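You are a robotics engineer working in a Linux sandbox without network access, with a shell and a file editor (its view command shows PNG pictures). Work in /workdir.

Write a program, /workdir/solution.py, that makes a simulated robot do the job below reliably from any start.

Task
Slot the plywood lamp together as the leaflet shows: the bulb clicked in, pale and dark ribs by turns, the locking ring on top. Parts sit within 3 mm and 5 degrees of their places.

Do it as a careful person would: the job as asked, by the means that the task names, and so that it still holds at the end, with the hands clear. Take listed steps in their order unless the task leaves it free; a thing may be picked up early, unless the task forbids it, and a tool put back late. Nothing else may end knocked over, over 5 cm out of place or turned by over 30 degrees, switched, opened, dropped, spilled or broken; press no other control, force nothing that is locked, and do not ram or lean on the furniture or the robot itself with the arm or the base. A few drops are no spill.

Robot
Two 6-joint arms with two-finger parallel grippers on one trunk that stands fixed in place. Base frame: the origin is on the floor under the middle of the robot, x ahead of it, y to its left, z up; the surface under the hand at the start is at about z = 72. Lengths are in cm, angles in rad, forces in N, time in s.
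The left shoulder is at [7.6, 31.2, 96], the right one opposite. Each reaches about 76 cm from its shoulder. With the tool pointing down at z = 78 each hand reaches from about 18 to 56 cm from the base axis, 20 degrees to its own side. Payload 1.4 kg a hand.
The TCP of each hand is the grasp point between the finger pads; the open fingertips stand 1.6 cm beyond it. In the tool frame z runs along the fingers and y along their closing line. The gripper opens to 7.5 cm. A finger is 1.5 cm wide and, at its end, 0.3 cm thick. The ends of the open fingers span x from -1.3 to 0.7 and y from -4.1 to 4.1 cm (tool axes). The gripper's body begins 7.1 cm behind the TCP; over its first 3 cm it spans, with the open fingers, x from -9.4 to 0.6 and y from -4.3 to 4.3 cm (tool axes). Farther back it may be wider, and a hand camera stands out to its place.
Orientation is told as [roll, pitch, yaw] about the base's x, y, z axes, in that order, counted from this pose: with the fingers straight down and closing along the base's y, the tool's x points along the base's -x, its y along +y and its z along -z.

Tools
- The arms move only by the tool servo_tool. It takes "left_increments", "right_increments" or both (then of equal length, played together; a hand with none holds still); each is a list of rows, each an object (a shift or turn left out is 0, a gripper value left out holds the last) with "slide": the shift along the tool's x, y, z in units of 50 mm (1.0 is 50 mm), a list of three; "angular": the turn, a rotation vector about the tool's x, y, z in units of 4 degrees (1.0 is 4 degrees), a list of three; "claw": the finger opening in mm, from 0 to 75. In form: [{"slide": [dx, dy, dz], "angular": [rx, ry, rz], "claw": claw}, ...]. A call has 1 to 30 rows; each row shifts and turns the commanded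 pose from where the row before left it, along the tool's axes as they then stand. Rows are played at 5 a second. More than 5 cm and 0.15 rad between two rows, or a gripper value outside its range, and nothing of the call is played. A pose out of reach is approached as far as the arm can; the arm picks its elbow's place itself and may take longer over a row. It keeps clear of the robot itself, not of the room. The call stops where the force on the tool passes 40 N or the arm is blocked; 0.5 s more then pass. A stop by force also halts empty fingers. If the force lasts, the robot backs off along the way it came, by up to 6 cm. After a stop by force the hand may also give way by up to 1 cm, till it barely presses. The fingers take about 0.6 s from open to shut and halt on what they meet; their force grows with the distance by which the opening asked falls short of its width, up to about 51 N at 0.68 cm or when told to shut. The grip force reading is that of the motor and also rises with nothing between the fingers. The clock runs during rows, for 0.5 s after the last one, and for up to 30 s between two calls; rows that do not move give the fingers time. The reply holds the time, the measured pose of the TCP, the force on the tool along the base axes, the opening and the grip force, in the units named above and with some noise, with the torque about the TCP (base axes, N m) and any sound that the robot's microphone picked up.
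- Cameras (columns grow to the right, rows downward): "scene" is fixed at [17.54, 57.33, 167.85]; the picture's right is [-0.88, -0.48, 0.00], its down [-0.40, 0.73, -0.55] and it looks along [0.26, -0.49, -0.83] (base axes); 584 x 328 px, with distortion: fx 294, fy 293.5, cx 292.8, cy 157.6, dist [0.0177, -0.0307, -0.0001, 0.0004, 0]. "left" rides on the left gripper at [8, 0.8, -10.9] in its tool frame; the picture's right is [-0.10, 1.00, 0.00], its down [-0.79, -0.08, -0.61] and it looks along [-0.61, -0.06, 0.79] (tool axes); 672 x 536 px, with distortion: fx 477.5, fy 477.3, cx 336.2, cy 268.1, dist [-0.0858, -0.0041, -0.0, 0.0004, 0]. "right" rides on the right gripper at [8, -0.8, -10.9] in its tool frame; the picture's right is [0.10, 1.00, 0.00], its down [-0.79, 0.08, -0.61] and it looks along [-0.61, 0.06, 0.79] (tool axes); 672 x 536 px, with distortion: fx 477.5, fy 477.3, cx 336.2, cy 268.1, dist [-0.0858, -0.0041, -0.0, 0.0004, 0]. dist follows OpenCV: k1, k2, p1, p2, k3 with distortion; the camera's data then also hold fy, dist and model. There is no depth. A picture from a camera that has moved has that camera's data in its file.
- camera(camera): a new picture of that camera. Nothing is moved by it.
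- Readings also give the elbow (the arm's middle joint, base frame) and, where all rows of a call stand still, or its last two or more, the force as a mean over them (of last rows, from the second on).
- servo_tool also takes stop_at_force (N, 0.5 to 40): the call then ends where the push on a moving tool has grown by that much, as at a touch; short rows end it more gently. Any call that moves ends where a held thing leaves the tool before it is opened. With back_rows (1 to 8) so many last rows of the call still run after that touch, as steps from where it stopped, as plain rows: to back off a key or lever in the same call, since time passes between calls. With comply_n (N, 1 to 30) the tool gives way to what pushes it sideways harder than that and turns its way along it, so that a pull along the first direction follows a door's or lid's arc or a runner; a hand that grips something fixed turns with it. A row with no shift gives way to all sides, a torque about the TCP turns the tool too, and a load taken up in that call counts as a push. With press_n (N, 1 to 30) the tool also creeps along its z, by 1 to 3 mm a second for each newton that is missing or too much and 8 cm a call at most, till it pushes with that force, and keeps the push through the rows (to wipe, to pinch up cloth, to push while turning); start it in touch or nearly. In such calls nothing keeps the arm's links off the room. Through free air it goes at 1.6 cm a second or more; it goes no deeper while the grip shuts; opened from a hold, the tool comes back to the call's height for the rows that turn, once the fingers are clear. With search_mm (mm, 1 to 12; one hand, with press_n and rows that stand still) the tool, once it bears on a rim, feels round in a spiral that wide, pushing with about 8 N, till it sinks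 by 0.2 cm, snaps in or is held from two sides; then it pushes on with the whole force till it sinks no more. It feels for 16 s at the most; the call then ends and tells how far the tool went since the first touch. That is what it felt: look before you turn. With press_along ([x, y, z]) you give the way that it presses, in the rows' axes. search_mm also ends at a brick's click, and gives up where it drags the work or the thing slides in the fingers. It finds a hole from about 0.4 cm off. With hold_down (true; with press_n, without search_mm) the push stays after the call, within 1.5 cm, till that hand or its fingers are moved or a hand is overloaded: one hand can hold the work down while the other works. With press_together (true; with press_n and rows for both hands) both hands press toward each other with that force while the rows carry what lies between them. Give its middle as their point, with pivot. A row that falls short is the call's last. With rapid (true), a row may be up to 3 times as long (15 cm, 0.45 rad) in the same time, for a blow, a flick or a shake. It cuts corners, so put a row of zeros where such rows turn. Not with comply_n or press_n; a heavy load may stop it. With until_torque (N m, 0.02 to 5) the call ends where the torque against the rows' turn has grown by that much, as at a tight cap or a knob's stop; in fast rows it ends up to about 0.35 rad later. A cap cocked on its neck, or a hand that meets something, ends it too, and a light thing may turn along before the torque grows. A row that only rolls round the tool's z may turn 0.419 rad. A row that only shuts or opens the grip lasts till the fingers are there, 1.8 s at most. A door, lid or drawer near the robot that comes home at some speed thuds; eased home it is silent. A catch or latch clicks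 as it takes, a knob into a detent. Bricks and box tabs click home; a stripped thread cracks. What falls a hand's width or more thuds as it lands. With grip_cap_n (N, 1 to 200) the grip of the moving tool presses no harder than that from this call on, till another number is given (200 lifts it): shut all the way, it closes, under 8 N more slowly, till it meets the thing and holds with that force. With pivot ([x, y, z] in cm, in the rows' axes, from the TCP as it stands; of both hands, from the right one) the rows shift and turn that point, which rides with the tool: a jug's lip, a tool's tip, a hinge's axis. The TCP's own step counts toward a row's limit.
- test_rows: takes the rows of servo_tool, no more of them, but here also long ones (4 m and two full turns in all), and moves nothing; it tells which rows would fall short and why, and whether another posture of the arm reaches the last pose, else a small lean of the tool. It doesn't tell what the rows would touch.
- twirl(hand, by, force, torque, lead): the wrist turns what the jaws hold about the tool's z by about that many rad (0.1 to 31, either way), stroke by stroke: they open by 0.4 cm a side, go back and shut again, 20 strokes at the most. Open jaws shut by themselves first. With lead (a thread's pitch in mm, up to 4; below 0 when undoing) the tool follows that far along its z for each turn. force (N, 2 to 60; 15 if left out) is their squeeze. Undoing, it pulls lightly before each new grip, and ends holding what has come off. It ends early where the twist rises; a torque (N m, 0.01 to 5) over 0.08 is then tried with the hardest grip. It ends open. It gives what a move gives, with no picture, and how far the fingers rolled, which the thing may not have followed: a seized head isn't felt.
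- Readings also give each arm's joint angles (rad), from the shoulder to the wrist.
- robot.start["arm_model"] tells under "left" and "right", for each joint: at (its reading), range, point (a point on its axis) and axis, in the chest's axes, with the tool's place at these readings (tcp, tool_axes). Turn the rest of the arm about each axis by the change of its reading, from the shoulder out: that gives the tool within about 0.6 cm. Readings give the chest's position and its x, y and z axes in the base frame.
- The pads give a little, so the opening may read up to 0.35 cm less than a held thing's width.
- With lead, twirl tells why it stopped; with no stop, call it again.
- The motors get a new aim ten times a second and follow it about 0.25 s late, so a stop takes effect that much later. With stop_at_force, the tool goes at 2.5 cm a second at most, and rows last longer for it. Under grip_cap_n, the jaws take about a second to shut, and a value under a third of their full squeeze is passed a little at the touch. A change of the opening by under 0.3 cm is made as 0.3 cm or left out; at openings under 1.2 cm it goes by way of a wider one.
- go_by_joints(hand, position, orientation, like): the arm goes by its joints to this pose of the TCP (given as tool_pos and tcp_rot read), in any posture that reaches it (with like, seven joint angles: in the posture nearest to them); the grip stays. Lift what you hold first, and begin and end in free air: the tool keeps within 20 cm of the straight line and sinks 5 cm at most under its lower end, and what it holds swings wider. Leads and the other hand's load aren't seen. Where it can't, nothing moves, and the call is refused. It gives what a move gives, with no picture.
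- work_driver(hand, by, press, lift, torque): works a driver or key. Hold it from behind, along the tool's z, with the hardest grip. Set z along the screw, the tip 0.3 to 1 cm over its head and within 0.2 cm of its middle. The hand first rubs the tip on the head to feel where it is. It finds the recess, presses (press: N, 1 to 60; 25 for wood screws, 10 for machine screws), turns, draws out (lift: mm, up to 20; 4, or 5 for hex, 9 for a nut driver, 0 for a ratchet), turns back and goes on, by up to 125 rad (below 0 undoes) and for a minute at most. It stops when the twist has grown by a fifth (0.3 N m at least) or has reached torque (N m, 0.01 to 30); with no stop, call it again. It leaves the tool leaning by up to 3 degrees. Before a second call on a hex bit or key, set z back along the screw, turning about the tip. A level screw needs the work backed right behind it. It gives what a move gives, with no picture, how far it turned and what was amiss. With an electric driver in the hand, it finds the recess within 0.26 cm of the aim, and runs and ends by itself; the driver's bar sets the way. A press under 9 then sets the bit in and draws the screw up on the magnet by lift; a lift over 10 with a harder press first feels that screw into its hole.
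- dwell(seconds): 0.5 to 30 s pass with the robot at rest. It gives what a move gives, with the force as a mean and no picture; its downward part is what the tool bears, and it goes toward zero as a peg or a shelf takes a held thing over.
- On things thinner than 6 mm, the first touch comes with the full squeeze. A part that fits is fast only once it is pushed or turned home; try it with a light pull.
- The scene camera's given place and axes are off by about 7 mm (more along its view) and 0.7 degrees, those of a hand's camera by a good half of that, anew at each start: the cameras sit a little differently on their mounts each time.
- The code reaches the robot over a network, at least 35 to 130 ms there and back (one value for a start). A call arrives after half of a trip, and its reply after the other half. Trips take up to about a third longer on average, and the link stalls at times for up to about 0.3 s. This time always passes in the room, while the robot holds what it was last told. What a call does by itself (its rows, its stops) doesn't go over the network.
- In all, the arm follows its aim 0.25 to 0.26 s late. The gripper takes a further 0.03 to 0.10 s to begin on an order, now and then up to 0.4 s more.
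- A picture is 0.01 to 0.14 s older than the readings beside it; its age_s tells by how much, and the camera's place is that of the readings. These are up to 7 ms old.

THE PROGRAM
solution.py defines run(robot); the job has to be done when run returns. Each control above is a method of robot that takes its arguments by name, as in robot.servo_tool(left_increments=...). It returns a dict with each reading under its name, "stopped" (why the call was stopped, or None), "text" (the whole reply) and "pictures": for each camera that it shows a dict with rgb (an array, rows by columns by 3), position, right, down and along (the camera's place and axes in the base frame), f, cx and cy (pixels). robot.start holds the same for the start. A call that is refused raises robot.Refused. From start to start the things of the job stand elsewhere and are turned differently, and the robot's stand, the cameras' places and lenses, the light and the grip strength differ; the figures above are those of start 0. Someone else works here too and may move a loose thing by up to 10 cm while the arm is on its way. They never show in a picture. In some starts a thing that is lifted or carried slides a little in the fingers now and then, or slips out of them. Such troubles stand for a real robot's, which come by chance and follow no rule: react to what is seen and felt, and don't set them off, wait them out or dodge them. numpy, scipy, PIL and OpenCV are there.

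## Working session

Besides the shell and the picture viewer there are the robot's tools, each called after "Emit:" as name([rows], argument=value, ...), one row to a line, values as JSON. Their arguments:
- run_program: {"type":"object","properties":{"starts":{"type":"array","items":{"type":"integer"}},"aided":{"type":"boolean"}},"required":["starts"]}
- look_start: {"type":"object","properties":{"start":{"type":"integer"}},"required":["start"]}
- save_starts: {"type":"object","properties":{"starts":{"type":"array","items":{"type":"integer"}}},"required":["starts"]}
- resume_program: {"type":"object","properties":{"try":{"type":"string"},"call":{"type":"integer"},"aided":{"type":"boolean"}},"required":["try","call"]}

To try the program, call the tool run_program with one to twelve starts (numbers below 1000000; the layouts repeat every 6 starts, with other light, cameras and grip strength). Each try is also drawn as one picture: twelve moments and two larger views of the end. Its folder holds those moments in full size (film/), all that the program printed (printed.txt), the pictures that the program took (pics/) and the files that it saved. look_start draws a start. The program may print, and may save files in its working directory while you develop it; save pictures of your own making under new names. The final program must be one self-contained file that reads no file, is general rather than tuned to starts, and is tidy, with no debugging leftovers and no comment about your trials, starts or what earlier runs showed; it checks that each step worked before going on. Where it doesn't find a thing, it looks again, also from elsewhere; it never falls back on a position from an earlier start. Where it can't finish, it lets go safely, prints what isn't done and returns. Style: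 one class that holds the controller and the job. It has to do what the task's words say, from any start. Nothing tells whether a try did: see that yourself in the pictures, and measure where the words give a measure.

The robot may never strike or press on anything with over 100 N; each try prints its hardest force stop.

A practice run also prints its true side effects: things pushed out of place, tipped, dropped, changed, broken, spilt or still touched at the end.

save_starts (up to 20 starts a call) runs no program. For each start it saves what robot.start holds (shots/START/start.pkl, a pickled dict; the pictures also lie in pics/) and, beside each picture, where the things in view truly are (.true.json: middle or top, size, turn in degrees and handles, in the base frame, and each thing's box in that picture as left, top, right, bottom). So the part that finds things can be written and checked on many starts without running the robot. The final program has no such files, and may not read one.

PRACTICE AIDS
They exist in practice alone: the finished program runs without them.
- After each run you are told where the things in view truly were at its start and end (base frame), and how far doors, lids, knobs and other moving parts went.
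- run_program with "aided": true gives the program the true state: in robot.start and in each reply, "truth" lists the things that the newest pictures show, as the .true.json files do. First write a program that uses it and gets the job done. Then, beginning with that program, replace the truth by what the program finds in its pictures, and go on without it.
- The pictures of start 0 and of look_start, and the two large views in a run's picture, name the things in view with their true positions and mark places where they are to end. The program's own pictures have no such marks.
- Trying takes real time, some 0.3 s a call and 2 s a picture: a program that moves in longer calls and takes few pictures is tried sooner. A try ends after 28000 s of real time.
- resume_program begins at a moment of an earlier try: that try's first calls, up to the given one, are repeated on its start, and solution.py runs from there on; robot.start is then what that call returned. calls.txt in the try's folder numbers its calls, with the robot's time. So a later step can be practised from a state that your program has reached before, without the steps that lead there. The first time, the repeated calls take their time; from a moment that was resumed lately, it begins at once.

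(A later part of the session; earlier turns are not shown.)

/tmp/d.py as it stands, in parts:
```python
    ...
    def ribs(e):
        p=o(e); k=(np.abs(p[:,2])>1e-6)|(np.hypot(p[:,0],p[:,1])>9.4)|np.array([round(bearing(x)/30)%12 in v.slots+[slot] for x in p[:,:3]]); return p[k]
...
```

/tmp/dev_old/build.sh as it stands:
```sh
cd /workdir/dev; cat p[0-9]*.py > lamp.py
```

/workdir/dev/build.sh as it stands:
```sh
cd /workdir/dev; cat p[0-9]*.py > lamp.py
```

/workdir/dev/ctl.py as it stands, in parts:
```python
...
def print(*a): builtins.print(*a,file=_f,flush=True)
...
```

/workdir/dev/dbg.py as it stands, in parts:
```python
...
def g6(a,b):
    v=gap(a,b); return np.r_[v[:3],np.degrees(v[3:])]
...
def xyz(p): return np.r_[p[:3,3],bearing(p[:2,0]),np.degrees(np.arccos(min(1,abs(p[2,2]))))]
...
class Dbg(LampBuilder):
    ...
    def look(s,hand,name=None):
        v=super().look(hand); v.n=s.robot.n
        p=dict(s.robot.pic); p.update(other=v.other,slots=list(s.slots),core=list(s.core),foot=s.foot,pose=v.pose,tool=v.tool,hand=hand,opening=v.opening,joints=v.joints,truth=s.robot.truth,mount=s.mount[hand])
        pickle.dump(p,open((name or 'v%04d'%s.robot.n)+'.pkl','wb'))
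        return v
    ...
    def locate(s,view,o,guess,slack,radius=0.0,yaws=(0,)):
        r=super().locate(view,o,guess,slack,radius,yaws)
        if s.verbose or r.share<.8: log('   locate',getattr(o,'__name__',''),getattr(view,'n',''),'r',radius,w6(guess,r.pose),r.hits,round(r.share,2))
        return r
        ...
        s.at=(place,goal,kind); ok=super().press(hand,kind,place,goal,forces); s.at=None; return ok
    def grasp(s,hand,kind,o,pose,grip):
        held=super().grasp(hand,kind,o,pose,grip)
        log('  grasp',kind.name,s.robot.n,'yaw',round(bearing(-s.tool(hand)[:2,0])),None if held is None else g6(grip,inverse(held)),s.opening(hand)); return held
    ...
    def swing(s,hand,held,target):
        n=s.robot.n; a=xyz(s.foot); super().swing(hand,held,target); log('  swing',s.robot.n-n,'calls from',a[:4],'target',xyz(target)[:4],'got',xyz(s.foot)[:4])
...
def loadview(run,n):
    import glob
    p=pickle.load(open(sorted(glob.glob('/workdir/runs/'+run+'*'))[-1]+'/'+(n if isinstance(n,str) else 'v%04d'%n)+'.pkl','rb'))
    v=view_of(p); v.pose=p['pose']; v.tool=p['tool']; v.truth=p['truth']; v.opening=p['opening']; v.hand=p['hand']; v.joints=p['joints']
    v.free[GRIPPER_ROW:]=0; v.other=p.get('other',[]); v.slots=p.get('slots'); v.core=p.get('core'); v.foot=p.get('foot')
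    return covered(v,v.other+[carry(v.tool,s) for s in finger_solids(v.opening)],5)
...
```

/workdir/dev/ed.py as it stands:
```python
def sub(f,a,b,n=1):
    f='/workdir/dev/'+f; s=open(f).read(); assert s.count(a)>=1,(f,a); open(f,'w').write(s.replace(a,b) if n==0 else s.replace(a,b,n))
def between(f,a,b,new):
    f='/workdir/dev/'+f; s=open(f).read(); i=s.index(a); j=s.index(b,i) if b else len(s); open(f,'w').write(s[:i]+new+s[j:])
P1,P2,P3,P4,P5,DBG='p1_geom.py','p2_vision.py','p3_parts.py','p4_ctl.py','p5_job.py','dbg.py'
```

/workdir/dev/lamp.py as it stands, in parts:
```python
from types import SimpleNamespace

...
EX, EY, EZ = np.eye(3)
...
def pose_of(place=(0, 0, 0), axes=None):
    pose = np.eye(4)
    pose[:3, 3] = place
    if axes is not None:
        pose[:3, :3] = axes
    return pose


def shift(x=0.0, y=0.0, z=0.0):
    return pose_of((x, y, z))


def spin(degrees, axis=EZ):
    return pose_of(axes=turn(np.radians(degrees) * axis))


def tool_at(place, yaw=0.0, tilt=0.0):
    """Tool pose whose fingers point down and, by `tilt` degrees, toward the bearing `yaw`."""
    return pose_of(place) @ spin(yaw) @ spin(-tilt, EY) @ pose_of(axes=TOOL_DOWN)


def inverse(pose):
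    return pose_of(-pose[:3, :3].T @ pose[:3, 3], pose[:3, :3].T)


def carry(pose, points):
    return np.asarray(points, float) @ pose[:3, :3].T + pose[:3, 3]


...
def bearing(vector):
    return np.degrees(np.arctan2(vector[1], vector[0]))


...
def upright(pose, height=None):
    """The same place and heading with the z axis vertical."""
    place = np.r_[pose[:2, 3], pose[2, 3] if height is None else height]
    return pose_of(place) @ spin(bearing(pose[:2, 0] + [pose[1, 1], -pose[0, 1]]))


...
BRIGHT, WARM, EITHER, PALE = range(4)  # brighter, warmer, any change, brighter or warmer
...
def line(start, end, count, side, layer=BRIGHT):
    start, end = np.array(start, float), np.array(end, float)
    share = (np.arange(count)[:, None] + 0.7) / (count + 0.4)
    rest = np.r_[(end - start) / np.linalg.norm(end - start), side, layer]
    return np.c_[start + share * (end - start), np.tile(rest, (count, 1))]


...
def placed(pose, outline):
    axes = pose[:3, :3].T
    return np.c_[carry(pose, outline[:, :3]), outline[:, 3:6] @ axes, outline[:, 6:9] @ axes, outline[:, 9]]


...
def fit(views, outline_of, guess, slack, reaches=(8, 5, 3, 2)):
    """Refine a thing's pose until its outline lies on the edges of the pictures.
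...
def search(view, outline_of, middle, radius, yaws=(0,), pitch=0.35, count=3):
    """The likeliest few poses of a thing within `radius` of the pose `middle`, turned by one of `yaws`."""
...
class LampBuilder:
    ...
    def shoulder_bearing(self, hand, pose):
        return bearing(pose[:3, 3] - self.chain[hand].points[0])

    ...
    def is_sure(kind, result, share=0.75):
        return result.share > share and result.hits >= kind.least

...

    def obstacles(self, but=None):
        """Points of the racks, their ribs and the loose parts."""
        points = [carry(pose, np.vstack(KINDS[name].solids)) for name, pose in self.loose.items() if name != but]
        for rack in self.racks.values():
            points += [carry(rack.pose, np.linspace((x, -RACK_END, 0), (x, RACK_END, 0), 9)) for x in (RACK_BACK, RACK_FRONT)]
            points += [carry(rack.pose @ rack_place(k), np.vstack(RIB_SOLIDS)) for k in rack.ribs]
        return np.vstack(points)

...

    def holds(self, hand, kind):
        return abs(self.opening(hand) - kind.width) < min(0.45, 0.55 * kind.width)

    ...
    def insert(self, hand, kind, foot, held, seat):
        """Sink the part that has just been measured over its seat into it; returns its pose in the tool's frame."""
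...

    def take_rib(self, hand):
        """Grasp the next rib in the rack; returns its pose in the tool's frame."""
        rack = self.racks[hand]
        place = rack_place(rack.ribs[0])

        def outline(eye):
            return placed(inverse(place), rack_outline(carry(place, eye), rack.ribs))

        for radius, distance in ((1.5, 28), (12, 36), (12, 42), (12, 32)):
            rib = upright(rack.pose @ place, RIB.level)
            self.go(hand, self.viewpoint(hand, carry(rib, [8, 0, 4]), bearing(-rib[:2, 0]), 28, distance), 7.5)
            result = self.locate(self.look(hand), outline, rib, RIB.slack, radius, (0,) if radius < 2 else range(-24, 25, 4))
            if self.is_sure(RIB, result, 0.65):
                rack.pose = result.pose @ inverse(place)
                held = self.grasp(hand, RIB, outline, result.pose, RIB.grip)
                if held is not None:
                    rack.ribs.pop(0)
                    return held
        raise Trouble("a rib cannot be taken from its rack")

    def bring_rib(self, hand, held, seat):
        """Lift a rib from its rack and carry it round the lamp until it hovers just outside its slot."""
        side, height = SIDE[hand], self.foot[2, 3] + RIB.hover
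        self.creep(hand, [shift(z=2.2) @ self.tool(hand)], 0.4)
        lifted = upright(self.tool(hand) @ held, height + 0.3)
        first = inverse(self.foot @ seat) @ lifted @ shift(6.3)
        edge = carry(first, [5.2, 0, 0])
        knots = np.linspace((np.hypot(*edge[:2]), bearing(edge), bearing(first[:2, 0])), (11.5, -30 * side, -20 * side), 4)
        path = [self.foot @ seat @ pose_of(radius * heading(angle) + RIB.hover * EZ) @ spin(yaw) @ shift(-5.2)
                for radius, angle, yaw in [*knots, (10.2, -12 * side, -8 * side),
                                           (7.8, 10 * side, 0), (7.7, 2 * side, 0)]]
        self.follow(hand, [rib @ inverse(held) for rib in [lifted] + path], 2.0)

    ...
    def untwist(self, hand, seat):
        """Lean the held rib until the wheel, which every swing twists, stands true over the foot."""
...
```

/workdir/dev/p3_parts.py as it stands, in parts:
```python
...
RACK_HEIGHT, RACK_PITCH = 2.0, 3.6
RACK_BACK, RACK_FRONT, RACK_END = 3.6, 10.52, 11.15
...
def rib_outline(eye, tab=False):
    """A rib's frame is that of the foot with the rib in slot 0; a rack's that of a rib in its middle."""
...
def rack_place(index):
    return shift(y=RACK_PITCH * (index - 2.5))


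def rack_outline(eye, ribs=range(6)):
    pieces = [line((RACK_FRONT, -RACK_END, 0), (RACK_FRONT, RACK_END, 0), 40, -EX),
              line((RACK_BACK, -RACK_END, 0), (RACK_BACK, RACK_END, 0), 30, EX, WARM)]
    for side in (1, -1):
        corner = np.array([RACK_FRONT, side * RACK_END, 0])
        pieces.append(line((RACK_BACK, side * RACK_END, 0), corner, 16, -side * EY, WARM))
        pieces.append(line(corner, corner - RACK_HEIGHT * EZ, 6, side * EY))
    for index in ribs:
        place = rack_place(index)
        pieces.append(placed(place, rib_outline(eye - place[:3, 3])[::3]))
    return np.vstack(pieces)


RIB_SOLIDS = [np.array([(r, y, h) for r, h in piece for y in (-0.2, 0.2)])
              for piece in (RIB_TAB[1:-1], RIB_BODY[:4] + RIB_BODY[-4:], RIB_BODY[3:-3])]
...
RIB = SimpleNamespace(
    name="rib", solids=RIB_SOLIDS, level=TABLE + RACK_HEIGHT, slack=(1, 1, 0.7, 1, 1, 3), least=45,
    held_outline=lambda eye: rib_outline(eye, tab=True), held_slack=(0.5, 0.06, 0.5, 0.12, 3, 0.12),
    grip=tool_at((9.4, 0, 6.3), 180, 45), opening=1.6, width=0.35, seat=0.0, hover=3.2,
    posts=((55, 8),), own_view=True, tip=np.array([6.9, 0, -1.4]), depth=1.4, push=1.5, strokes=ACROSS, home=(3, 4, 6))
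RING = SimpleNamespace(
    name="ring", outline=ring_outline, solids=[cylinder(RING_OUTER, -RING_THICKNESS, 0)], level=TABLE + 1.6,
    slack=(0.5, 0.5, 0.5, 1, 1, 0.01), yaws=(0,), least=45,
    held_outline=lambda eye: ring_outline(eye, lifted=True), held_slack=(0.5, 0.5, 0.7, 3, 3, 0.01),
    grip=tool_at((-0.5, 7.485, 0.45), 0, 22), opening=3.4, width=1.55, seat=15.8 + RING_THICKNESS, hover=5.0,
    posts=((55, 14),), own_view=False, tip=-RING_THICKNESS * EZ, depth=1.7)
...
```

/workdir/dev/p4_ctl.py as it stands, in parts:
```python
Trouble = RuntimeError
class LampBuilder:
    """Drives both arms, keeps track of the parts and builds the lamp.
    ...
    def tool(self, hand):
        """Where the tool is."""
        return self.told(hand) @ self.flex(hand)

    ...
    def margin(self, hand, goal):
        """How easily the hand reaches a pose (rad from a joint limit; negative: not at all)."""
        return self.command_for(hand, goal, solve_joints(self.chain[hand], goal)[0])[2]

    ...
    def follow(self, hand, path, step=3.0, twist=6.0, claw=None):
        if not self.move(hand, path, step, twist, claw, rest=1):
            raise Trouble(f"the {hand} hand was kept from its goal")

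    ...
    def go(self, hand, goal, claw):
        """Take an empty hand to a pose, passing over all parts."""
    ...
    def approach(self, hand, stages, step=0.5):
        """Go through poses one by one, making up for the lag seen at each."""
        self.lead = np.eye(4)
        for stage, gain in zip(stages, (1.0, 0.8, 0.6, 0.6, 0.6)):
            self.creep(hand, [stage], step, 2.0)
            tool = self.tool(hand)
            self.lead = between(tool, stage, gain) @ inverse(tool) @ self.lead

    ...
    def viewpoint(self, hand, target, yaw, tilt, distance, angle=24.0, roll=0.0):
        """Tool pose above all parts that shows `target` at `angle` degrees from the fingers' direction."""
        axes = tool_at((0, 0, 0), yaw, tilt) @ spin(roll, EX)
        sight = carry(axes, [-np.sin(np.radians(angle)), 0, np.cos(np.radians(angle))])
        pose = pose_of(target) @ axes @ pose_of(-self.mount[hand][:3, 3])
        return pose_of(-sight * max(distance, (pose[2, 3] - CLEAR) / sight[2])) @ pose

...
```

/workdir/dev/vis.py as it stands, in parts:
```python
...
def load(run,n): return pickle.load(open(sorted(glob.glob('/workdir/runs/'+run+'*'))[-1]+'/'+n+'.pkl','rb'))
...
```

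View /workdir/v/a.png

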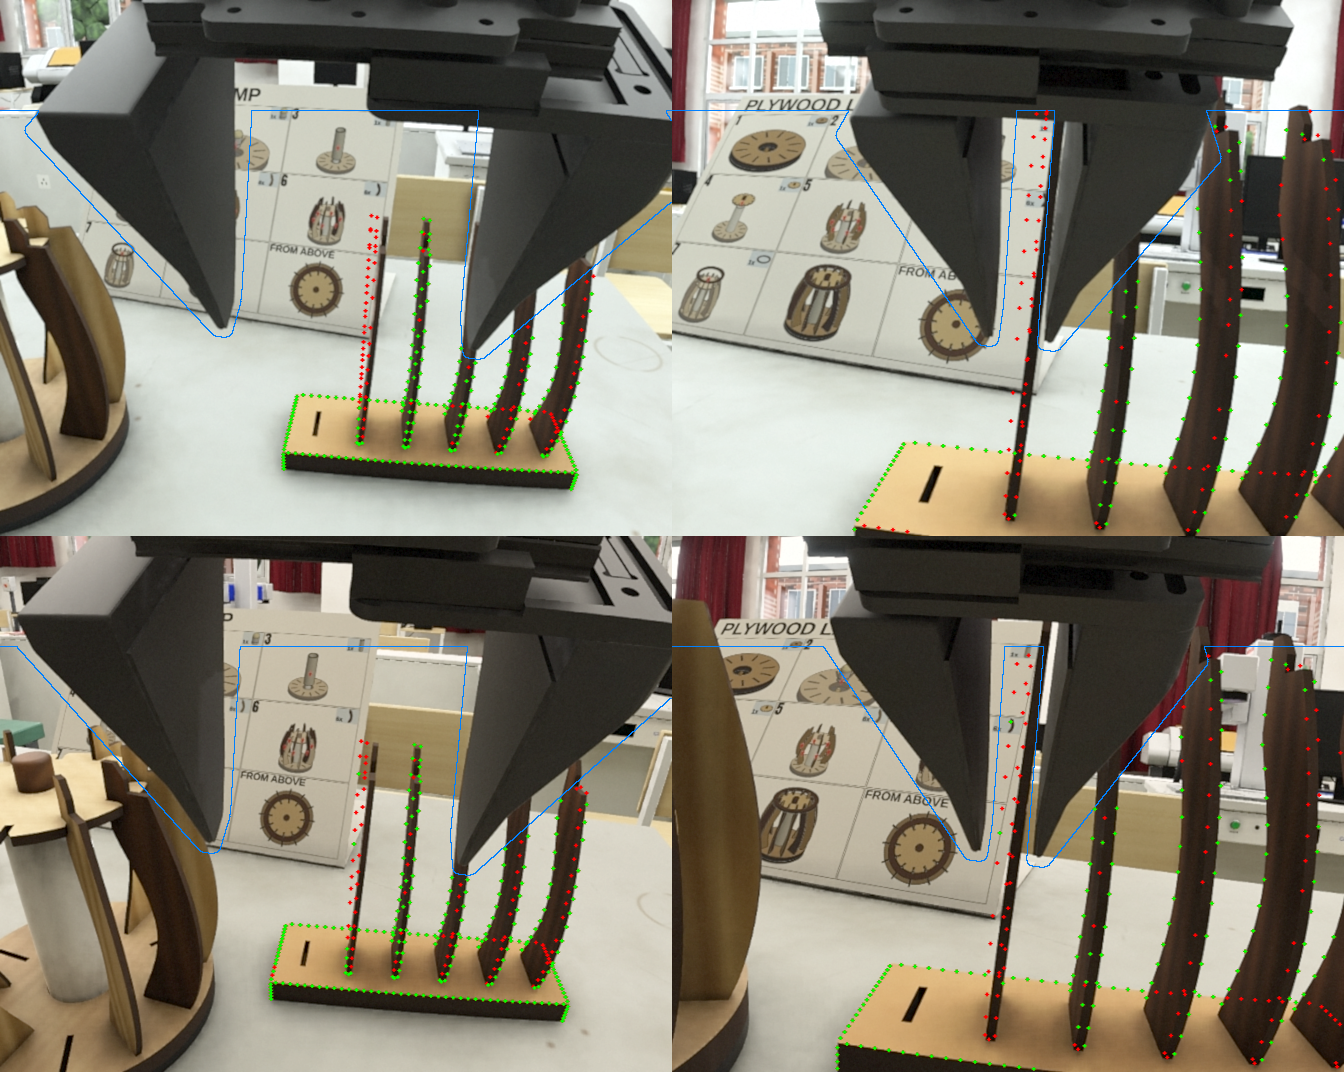

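```bash
cd /workdir && cat > dev/rep.py <<'E'
"short report of runs: per step calls, measures, seeks, twists"
import sys,glob,re
for d in sorted(glob.glob('/workdir/runs/'+sys.argv[1]+'*')):
    try: L=open(d+'/log.txt').read().split('=====')
    except FileNotFoundError: continue
    print(d.split('/')[-1]); last=0
    for s in L:
        m=re.search(r'MARK \S+ call (\d+)',s); n=int(m[1]) if m else None
        num=lambda t:[float(x) for x in re.findall(r'-?\d+\.?\d*',t)]
        tw=[num(x)[5] for x in re.findall(r'wheel \d+ \[(.*?)\]',s)]
        me=[(num(a),float(c),num(b)) for a,c,b in re.findall(r'measure \w+ \d+ \[(.*?)\] \d+ (\S+) in foot \[(.*?)\]',s)]
        ins=re.findall(r'inspect \w+ \d+ (.*)',s)
        print('  %-7s'%s.split('\n')[0].strip()[:6],n and n-last,'g',''.join('x' if 'None' in x else 'o' for x in re.findall(r'grasp .*',s)),
          's',''.join(x[0] for x in re.findall(r'seek \w+ (\w+)',s)),'m',len(me),me and 'sl %.1f sh %.2f z %.2f'%(max(sum(x*x for x in a[:3])**.5 for a,_,_ in me),min(c for _,c,_ in me),me[-1][2][2]) or '',
          ' '.join('%.1f'%t for t in tw),re.sub(' +',' ',' '.join(ins)),*[w for w in ('NONE','UNREACH','not reach','stopped','thud','left the') if w in s])
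        last=n or last
E
python3 dev/rep.py 024; sed -n '/slide to/,/inspect/p' runs/024_start3/log.txt | grep -v "^    >" | cut -c1-150
```

```text
024_start3
  locate  36 g  s  m 0   
  bulb    41 g o s T m 2 sl 0.2 sh 0.96 z 0.87  [ 0. -0. -0.08 -0.57 0.83 0. ]
  tube    39 g o s T m 2 sl 0.2 sh 0.83 z 17.47  [ 0.08 -0.24 -0.19 -0.18 0.02 0. ]
  wheel   34 g o s T m 3 sl 0.2 sh 0.98 z 15.21 -0.2 0.1 0.1 0.0 [ 0.01 0.06 0.01 -0.05 -0. 0.02]
  rib 0   41 g o s T m 3 sl 0.1 sh 0.77 z -0.01 0.1 0.3 -0.2 
  rib 1   43 g o s T m 3 sl 0.2 sh 0.70 z 0.03 -0.2 -0.2 0.6 
  rib 2   50 g o s T m 3 sl 0.1 sh 0.70 z 0.01 0.5 0.8 0.8 
  rib 3   42 g o s T m 3 sl 0.2 sh 0.74 z -0.01 0.6 0.9 0.9 
  rib 4   50 g o s T m 3 sl 0.1 sh 0.70 z -0.00 0.8 0.9 -0.3 
  rib 5   51 g xo s T m 3 sl 0.3 sh 0.75 z 0.01 -0.4 -0.3 -0.3 
  rib 6   63 g o s FT m 4 sl 0.2 sh 0.64 z -0.17 -0.2 -0.2 0.4  NONE
  rib 7   45 g o s T m 3 sl 0.2 sh 0.65 z -0.08 -0.8 -1.1 -1.7 -1.1 
  rib 8   42 g o s T m 3 sl 0.2 sh 0.63 z -0.07 -0.7 -0.8 0.2 
  rib 9   43 g o s T m 3 sl 0.1 sh 0.60 z 0.04 0.2 0.2 -0.0 
  rib 10  45 g o s T m 3 sl 0.1 sh 0.71 z -0.11 0.2 -0.4 -1.0 
  rib 11  54 g o s T m 3 sl 0.4 sh 0.69 z -0.08 -1.1 -1.6 -5.2 -4.5 -1.5 
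  ring    None g o s  m 0    UNREACH
024_start4
  locate  36 g  s  m 0   
  bulb    41 g o s T m 2 sl 0.3 sh 0.92 z 0.80  [-0.01 -0.01 -0.04 -0.64 0.63 -0. ]
  tube    61 g o s FT m 3 sl 0.4 sh 0.84 z 16.52  [ 0.04 -0.05 -0.09 -0.11 -0.04 -0. ]
  wheel   35 g o s T m 3 sl 0.2 sh 0.98 z 15.24 -0.2 0.0 0.3 0.3 [-0.01 0.07 0.02 -0.11 -0.01 0.27]
  rib 0   43 g o s T m 3 sl 0.1 sh 0.75 z -0.02 0.3 -0.8 3.2 1.2 
  rib 1   45 g o s T m 3 sl 0.1 sh 0.67 z 0.03 1.1 1.4 1.7 1.3 
  rib 2   42 g o s T m 3 sl 0.1 sh 0.65 z 0.03 1.1 1.1 0.4 
  rib 3   42 g o s T m 3 sl 0.4 sh 0.66 z 0.01 0.2 0.1 0.6 
  rib 4   46 g o s T m 3 sl 0.1 sh 0.65 z -0.01 0.4 0.3 2.5 1.5 0.3 
  rib 5   41 g o s T m 3 sl 0.4 sh 0.67 z 0.05 -0.0 -0.3 -1.1 
  rib 6   43 g o s T m 3 sl 0.3 sh 0.64 z -0.43 -0.9 -0.6 -0.3 
  rib 7   None g xxxx s  m 0   
024_start5
  locate  36 g  s  m 0   
  bulb    42 g o s T m 2 sl 0.2 sh 0.95 z 0.87  [ 0.01 0. -0.09 -0.31 0.86 0. ]
  tube    39 g o s T m 2 sl 0.1 sh 0.80 z 17.39  [ 0.03 -0.13 -0.12 -0.47 -0.26 -0. ]
  wheel   35 g o s T m 3 sl 0.2 sh 0.99 z 15.26 -0.2 -0.1 0.3 -0.0 [-0.07 0.1 0.05 -0.08 -0.03 -0.01]
  rib 0   45 g o s T m 3 sl 0.1 sh 0.71 z -0.04 -0.0 -0.4 2.9 2.1 -0.5 
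  rib 1   43 g o s T m 3 sl 0.2 sh 0.70 z -0.02 -0.5 0.9 0.4 
  rib 2   42 g o s T m 3 sl 0.1 sh 0.65 z -0.01 0.3 0.3 -0.2 
  rib 3   42 g o s T m 3 sl 0.1 sh 0.65 z -0.01 -0.3 -0.4 0.8 
  rib 4   42 g o s T m 3 sl 0.2 sh 0.70 z 0.02 0.7 1.6 0.2 
  rib 5   44 g o s T m 3 sl 0.5 sh 0.68 z 0.01 0.1 0.2 -0.2 
  rib 6   43 g o s T m 3 sl 0.2 sh 0.65 z 0.03 0.1 0.2 -0.5 
  rib 7   42 g o s T m 3 sl 0.2 sh 0.61 z -0.05 -0.5 -0.9 0.4 
  rib 8   43 g o s T m 3 sl 0.1 sh 0.64 z -0.05 0.7 0.6 0.0 
  rib 9   42 g o s T m 3 sl 0.1 sh 0.62 z -0.06 0.1 -0.2 0.2 
  rib 10  42 g o s T m 3 sl 1.1 sh 0.68 z -0.12 0.1 0.1 -0.2 
  rib 11  54 g o s T m 3 sl 0.5 sh 0.71 z -0.23 -0.1 -1.2 -4.4 -4.5 -3.0 
  ring    32 g o s  m 3 sl 0.5 sh 0.93 z 16.93  [ 0.05 0.02 0.12 -0.02 0.06 -0. ] [-0.06 0.04 0.05 0.27 -0.45 0. ]
024_start6
  locate  36 g  s  m 0   
  bulb    43 g o s T m 2 sl 0.1 sh 1.00 z 1.43  [-0. -0.01 -0.05 -0.65 0.71 0. ]
  tube    39 g o s T m 2 sl 0.2 sh 0.81 z 17.43  [ 0.12 -0.16 -0.16 -0.01 -0.1 -0. ]
  wheel   35 g o s T m 3 sl 0.2 sh 0.99 z 15.23 -0.5 -0.1 0.1 0.0 [-0.05 0.04 0.01 -0.08 0.08 0.04]
  rib 0   50 g o s T m 3 sl 0.2 sh 0.76 z 0.03 0.1 -0.0 -0.5 
  rib 1   43 g o s T m 3 sl 0.2 sh 0.77 z -0.00 -0.5 -0.7 1.1 
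  rib 2   42 g o s T m 3 sl 0.1 sh 0.76 z 0.02 1.0 1.3 0.9 
  rib 3   42 g o s T m 3 sl 0.1 sh 0.79 z 0.00 0.8 0.8 0.8 
  rib 4   42 g o s T m 3 sl 0.2 sh 0.79 z 0.03 0.6 0.7 1.3 
  rib 5   44 g o s T m 3 sl 0.3 sh 0.77 z 0.01 1.1 1.4 2.5 0.5 
  rib 6   43 g o s T m 3 sl 0.2 sh 0.61 z -0.02 0.8 0.6 -0.2 
  rib 7   None g xxxx s  m 0   
  slide to [44.  -3.  74.4]
  68  r at [41.74 -4.14 75.86] lag [-3.79 -2.27 -0.47 -5.87  7.83 -0.42] F [-6.4, -4.0, 1.8] w 2.69  
  69  r at [42.5  -3.63 75.87] lag [-3.78 -2.14 -0.53 -5.45  7.8  -0.31] F [-7.0, -4.0, 0.1] w 2.69  
  70  r at [43.21 -3.2  75.88] lag [-3.88 -2.1  -0.9  -5.54  8.33 -0.31] F [-7.0, -3.7, 0.1] w 2.69  
  71  r at [42.97 -3.29 75.67] lag [ 1.84  1.46  4.35  2.59 -4.28  0.15] F [1.1, 1.1, 15.1] w 2.69  
  72  r at [42.84 -3.37 75.47] lag [ 3.49  2.57  7.14  4.29 -7.41  0.28] F [0.3, 0.2, 25.7] w 2.69  
  73  r at [43.03 -3.24 75.87] lag [ 0.13  0.28  0.6   0.3  -0.51 -0.15] F [-0.5, -0.6, 4.5] w 2.69  
  inspect bulb 76 [ 0.   -0.   -0.08 -0.57  0.83  0.  ]
```

```bash
cd /workdir/dev
python3 - <<'E'
from ed import *
between(P3,"def rack_outline","RIB_SOLIDS",'''def rack_outline(eye, places=tuple(map(rack_place, range(6)))):
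    pieces = [line((RACK_FRONT, -RACK_END, 0), (RACK_FRONT, RACK_END, 0), 40, -EX),
              line((RACK_BACK, -RACK_END, 0), (RACK_BACK, RACK_END, 0), 30, EX, WARM)]
    for side in (1, -1):
        corner = np.array([RACK_FRONT, side * RACK_END, 0])
        pieces.append(line((RACK_BACK, side * RACK_END, 0), corner, 16, -side * EY, WARM))
        pieces.append(line(corner, corner - RACK_HEIGHT * EZ, 6, side * EY))
    return np.vstack(pieces + [placed(place, rib_outline(carry(inverse(place), eye))[::3]) for place in places])


''')
sub(P5,'''    def obstacles(self, but=None):''','''    def locate_rack(self, rack, view, guess, radius, yaws=(0,)):
        """Fit a rack to a view, each of its ribs upright or leaning in its slot."""
        places = [rack_place(k) for k in rack.ribs]
        outline = partial(rack_outline, places=places)
        pose = self.locate(view, outline, guess, RIB.slack, radius, yaws).pose
        for i, place in enumerate(places):
            fits = [fit([view], rib_outline, pose @ place @ spin(lean, EX), (0.03, 0.05, 0.03, 0.7, 0.1, 0.1), (5, 3, 2))
                    for lean in (0, 2.4, -2.4)]
            places[i] = inverse(pose) @ max(fits, key=lambda result: result.hits).pose
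        return self.locate(view, outline, pose, RIB.slack)

    def obstacles(self, but=None):''')
sub(P1,"from types import SimpleNamespace","from functools import partial\nfrom types import SimpleNamespace")
between(P5,"    def take_rib","    def bring_rib",'''    def take_rib(self, hand):
        """Grasp the next rib in the rack; returns its pose in the tool's frame."""
        rack = self.racks[hand]
        place, see = rack_place(rack.ribs[0]), partial(self.locate_rack, rack)
        for radius, distance in ((1.5, 28), (12, 36), (12, 42), (12, 32)):
            rib = upright(rack.pose @ place, RIB.level)
            self.go(hand, self.viewpoint(hand, carry(rib, [8, 0, 4]), bearing(-rib[:2, 0]), 28, distance), 7.5)
            result = see(self.look(hand), upright(rack.pose, RIB.level), radius, (0,) if radius < 2 else range(-24, 25, 4))
            if self.is_sure(RIB, result, 0.6):
                rack.pose = result.pose
                held = self.grasp(hand, RIB, see, rack.pose, place @ RIB.grip)
                if held is not None:
                    rack.ribs.pop(0)
                    return held @ place
        raise Trouble("a rib cannot be taken from its rack")

''')
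between(P5,"    def grasp(","    def holds",'''    def grasp(self, hand, kind, see, pose, grip):
        """Close in on a thing, looking on the way, and grip; returns its pose in the tool's frame or None."""
        self.go(hand, pose @ grip @ shift(z=-5), kind.opening)
        for stages in ((-3.7, -2.5, -1, 0), (0, 0)):
            result = see(self.look(hand), pose, 1.0)
            if not self.is_sure(kind, result, 0.55):
                break
            pose = result.pose
            self.approach(hand, [pose @ grip @ shift(z=back) for back in stages], 1.0)
        else:
            self.grip(hand, 0)
            if self.holds(hand, kind):
                return inverse(self.tool(hand)) @ pose
            self.grip(hand, kind.opening)
        self.follow(hand, [pose @ grip @ shift(z=-5)], 1.5)
        return None

''')
E
sh build.sh; cd ..; cat > /tmp/a.py <<E
import sys,glob; sys.path.insert(0,'/workdir/dev')
from dbg import *
for run,st,h,ns in (('024_start4','rib7','right',(479,481)),('024_start6','rib7','right',(463,465)),('024_start4','rib6','right',(436,438,442)),('024_start3','rib5','left',None),('024_start3','rib11','right',None)):
    c=LampBuilder.__new__(LampBuilder); c.__dict__.update(pickle.load(open('/workdir/runs/'+run+'/'+st+'.state','rb')))
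    rack=c.racks[h]; pose=rack.pose
    ns=ns or [n for n in range(c.calls,c.calls+(18 if st=='rib5' else 12)) if glob.glob('/workdir/runs/'+run+'/v%04d.pkl'%n)]
    for n in ns:
        v=loadview(run,n); t=time.time(); r=c.locate_rack(rack,v,pose,1.5); t=time.time()-t
        r0=c.locate(v,partial(rack_outline,places=[rack_place(k) for k in rack.ribs]),pose,RIB.slack,1.5)
        bad=[round(c.locate_rack(rack,v,pose@shift(*d)@spin(a),1).share,2) for d,a in (((3,0),0),((0,3.6),0),((0,-3.6),0),((2,2),8),((-4,5),0),((0,7.2),0))]
        pose=r.pose; print(run,n,xyz(pose),r.hits,round(r.share,2),'plain',r0.hits,round(r0.share,2),g6(r0.pose,pose),'%.1fs'%t,bad)
c=LampBuilder.__new__(LampBuilder); c.__dict__.update(pickle.load(open('/workdir/runs/024_start3/rib12.state','rb')))
grip=RING.grip; h='left'
print(c.shoulder_bearing(h,c.foot),c.margin(h,tool_at((47,25.7,96.3),-79,22)))
for yaw in range(-75,40,15):
    print(yaw,[round(c.margin(h,pose_of(c.foot[:3,3])@shift(z=RING.seat+z)@spin(yaw)@grip),2) for z in (0,3.5,5)],[round(c.margin(h,pose_of(c.foot[:3,3]+[3,0,0])@shift(z=RING.seat+z)@spin(yaw)@grip),2) for z in (0,3.5,5)])
E
python3 /tmp/a.py; sed -n '/===== rib 5/,/grasp.*\]/p' runs/024_start3/log.txt | cut -c1-150
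```

```text
024_start4 479 [ 55.7  -36.43  73.87 179.81   0.67] 268 0.85 plain 227 0.72 [ 0.   -0.    0.01 -0.02  0.05 -0.03] 0.3s [0.84, 0.56, 0.62, 0.56, 0.21, 0.39]
024_start4 481 [ 55.47 -36.25  74.05 179.58   0.58] 147 0.72 plain 115 0.53 [-0.   -0.   -0.   -0.01  0.05 -0.01] 0.3s [0.24, 0.61, 0.53, 0.21, 0.16, 0.54]
024_start6 463 [  60.22  -30.13   73.9  -171.13    0.64] 269 0.83 plain 223 0.72 [ 0.01 -0.01  0.02 -0.02  0.08 -0.02] 0.3s [0.2, 0.53, 0.58, 0.53, 0.15, 0.39]
024_start6 465 [  60.23  -30.07   73.76 -171.4     0.5 ] 176 0.75 plain 139 0.58 [-0.01 -0.01  0.   -0.03  0.1   0.01] 0.3s [0.2, 0.62, 0.57, 0.18, 0.15, 0.55]
024_start4 436 [ 55.96 -36.45  73.88 179.05   0.59] 284 0.82 plain 293 0.81 [-0.01 -0.01  0.01 -0.03  0.11  0.  ] 0.3s [0.82, 0.6, 0.62, 0.6, 0.23, 0.54]
024_start4 438 [ 55.54 -36.3   74.09 178.98   1.15] 143 0.72 plain 144 0.72 [ 0.01 -0.   -0.   -0.01 -0.04 -0.  ] 0.3s [0.26, 0.6, 0.58, 0.28, 0.16, 0.53]
024_start4 442 [ 55.61 -36.18  74.13 179.17   0.25] 121 0.74 plain 109 0.67 [-0.01  0.    0.01 -0.02  0.13 -0.05] 0.3s [0.22, 0.58, 0.5, 0.18, 0.12, 0.5]
024_start3 379 [ 61.74  23.64  73.74 172.06   1.23] 142 0.86 plain 127 0.77 [ 0.01 -0.01  0.01 -0.08 -0.01  0.08] 0.1s [0.32, 0.37, 0.44, 0.46, 0.05, 0.33]
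024_start3 381 [ 61.09  23.17  74.02 170.65   1.78] 75 0.74 plain 66 0.66 [-0.1  -0.13 -0.05 -0.42  0.13  0.43] 0.1s [0.37, 0.55, 0.49, 0.07, 0.05, 0.51]
024_start3 385 [ 62.05  23.22  73.67 171.81   0.94] 82 0.8 plain 66 0.66 [-0.3  -0.04 -0.1  -0.14  0.66  0.22] 0.1s [0.35, 0.56, 0.54, 0.08, 0.05, 0.38]
024_start3 389 [ 61.75  23.68  73.71 172.06   1.17] 154 0.93 plain 132 0.8 [ 0.05 -0.04  0.03 -0.15 -0.08  0.16] 0.1s [0.33, 0.37, 0.47, 0.46, 0.07, 0.34]
024_start3 391 [ 60.76  23.2   74.22 170.53   2.47] 68 0.69 plain 61 0.62 [ 0.22 -0.04  0.07 -0.09 -0.5   0.09] 0.1s [0.47, 0.56, 0.46, 0.39, 0.02, 0.51]
024_start3 668 [  58.28  -30.2    73.9  -175.19    0.84] 165 0.99 plain 165 0.99 [ 0.01  0.    0.    0.01 -0.01  0.01] 0.1s [0.37, 0.45, 0.46, 0.45, 0.1, 0.4]
024_start3 670 [  58.08  -29.85   73.84 -174.87    0.97] 86 0.99 plain 85 0.98 [ 0.04  0.    0.01  0.   -0.09  0.01] 0.1s [0.48, 0.38, 0.52, 0.36, 0.09, 0.3]
024_start3 674 [  58.15  -29.75   73.79 -174.83    0.93] 85 0.99 plain 84 0.98 [-0.01  0.   -0.   -0.    0.02 -0.03] 0.1s [0.98, 0.47, 0.52, 0.52, 0.05, 0.43]
-45.159843198897455 0.18830722544911804
-75 [-1.0, -1.0, -1.0] [-1.0, -1.0, -1.0]
-60 [np.float64(0.32), -1.0, -1.0] [-1.0, -1.0, -1.0]
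-45 [np.float64(0.49), np.float64(0.32), np.float64(0.23)] [np.float64(0.33), -1.0, -1.0]
-30 [np.float64(0.56), np.float64(0.42), np.float64(0.35)] [np.float64(0.47), np.float64(0.29), np.float64(0.19)]
-15 [np.float64(0.58), np.float64(0.44), np.float64(0.38)] [np.float64(0.51), np.float64(0.36), np.float64(0.28)]
0 [np.float64(0.54), np.float64(0.41), np.float64(0.34)] [np.float64(0.49), np.float64(0.34), np.float64(0.27)]
15 [np.float64(0.45), np.float64(0.31), np.float64(0.25)] [np.float64(0.4), np.float64(0.26), np.float64(0.19)]
30 [np.float64(0.31), np.float64(0.18), np.float64(0.11)] [np.float64(0.27), np.float64(0.12), np.float64(0.05)]
===== rib 5 761.3165287971497
   locate outline 379 r 1.5 [ 0.2  -0.09 -0.46 -1.27 -0.27 -1.17] 127 0.77
   locate outline 381 r 1.0 [-0.53 -0.63  0.27 -0.29  1.84 -1.85] 67 0.67
   locate outline 385 r 1.0 [-0.26  0.13  0.09  0.45  0.58  0.61] 56 0.59
  grasp rib 386 yaw -8 None 1.6
   locate outline 389 r 12 [ 0.03  0.01 -0.5  -1.23 -0.27 -0.02] 132 0.8
   locate outline 391 r 1.0 [-0.64 -0.54  0.4  -0.26  1.9  -1.52] 60 0.61
   locate outline 395 r 1.0 [ 0.7   0.12 -0.32  0.65 -1.57  1.3 ] 61 0.63
  grasp rib 398 yaw -7 [ 0.04  0.01  0.04 -0.09 -0.13  0.04] 0.34
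```

```bash
cd /workdir && for s in 3 4 5 6; do echo start $s; grep -E "=====|measure" runs/024_start$s/log.txt | python3 -c "
import sys,re
k=0
for l in sys.stdin:
    if '=====' in l: name=l.strip()[6:12]; k=0; continue
    k+=1
    a=[float(x) for x in re.findall(r'-?\d+\.?\d*',re.search(r'\[(.*?)\]',l)[1])]
    if sum(x*x for x in a[:3])**.5>.33: print(name,k,l.strip()[:150])
"; done
```

```text
start 3
rib 11 1 measure rib 681 [-0.29 -0.03 -0.2  -0.07  0.92  0.1 ] 106 0.78 in foot [ 2.4  -0.65  3.06 -0.21  0.4   0.45] ('TRUE', [34.1, -9.2, 85.5], -152.0, 0)
start 4
tube 1 measure tube 97 [ 0.09  0.34 -0.11 -0.53 -0.58 -0.  ] 68 0.84 in foot [-0.49  0.2  21.16 -0.36  0.96 -0.3 ] ('TRUE', [42.9, -3.1, 87.5], -82.0, 1)
rib 3  1 measure rib 319 [-0.15 -0.01 -0.35 -0.    1.44  0.04] 108 0.74 in foot [ 2.52  0.51  2.37 -0.02  1.46 -0.12] ('TRUE', [35.4, 1.6, 84.8], 157.0, 1)
rib 5  1 measure rib 407 [-0.33 -0.03 -0.16  0.05  0.5   0.1 ] 123 0.71 in foot [ 2.27  0.55  2.74 -0.3   0.69 -0.24] ('TRUE', [36.1, 1.0, 85.1], 157.0, 1)
start 5
rib 5  1 measure rib 382 [-0.44  0.02 -0.26  0.22  0.75 -0.13] 128 0.68 in foot [ 2.1   0.2   2.86 -0.04  0.91 -0.78] ('TRUE', [36.0, 2.9, 85.3], 155.0, 1)
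rib 10 1 measure rib 596 [ 0.33 -0.04 -1.03  0.11 -2.49 -0.31] 113 0.71 in foot [ 3.18 -0.64  2.25  0.   -2.69 -0.09] ('TRUE', [35.3, -7.3, 84.8], -152.0, 3)
rib 11 1 measure rib 638 [-0.42  0.   -0.31  0.24  0.79 -0.12] 115 0.71 in foot [ 2.35 -0.71  2.69  0.08  0.63  0.  ] ('TRUE', [35.4, -6.9, 85.2], -152.0, 0)
ring 1 measure ring 694 [-0.24  0.24  0.32 -0.32  0.16 -0.  ] 258 0.98 in foot [  0.02   0.68  21.88  -0.36  -0.01 -10.49] ('TRUE', [42.5, -2.2, 95.9], -47.0
ring 2 measure ring 698 [ 0.34  0.15 -0.02  0.1   0.04 -0.  ] 272 0.99 in foot [  0.02  -0.02  18.99   0.32   0.03 -10.88] ('TRUE', [43.0, -2.7, 93.0], -46.0
start 6
rib 5  1 measure rib 389 [-0.28  0.14 -0.11 -0.2   0.65 -0.12] 155 0.83 in foot [ 2.34  0.62  2.68 -0.61  0.57 -0.22] ('TRUE', [36.2, -0.3, 85.1], 154.0, 1)
```

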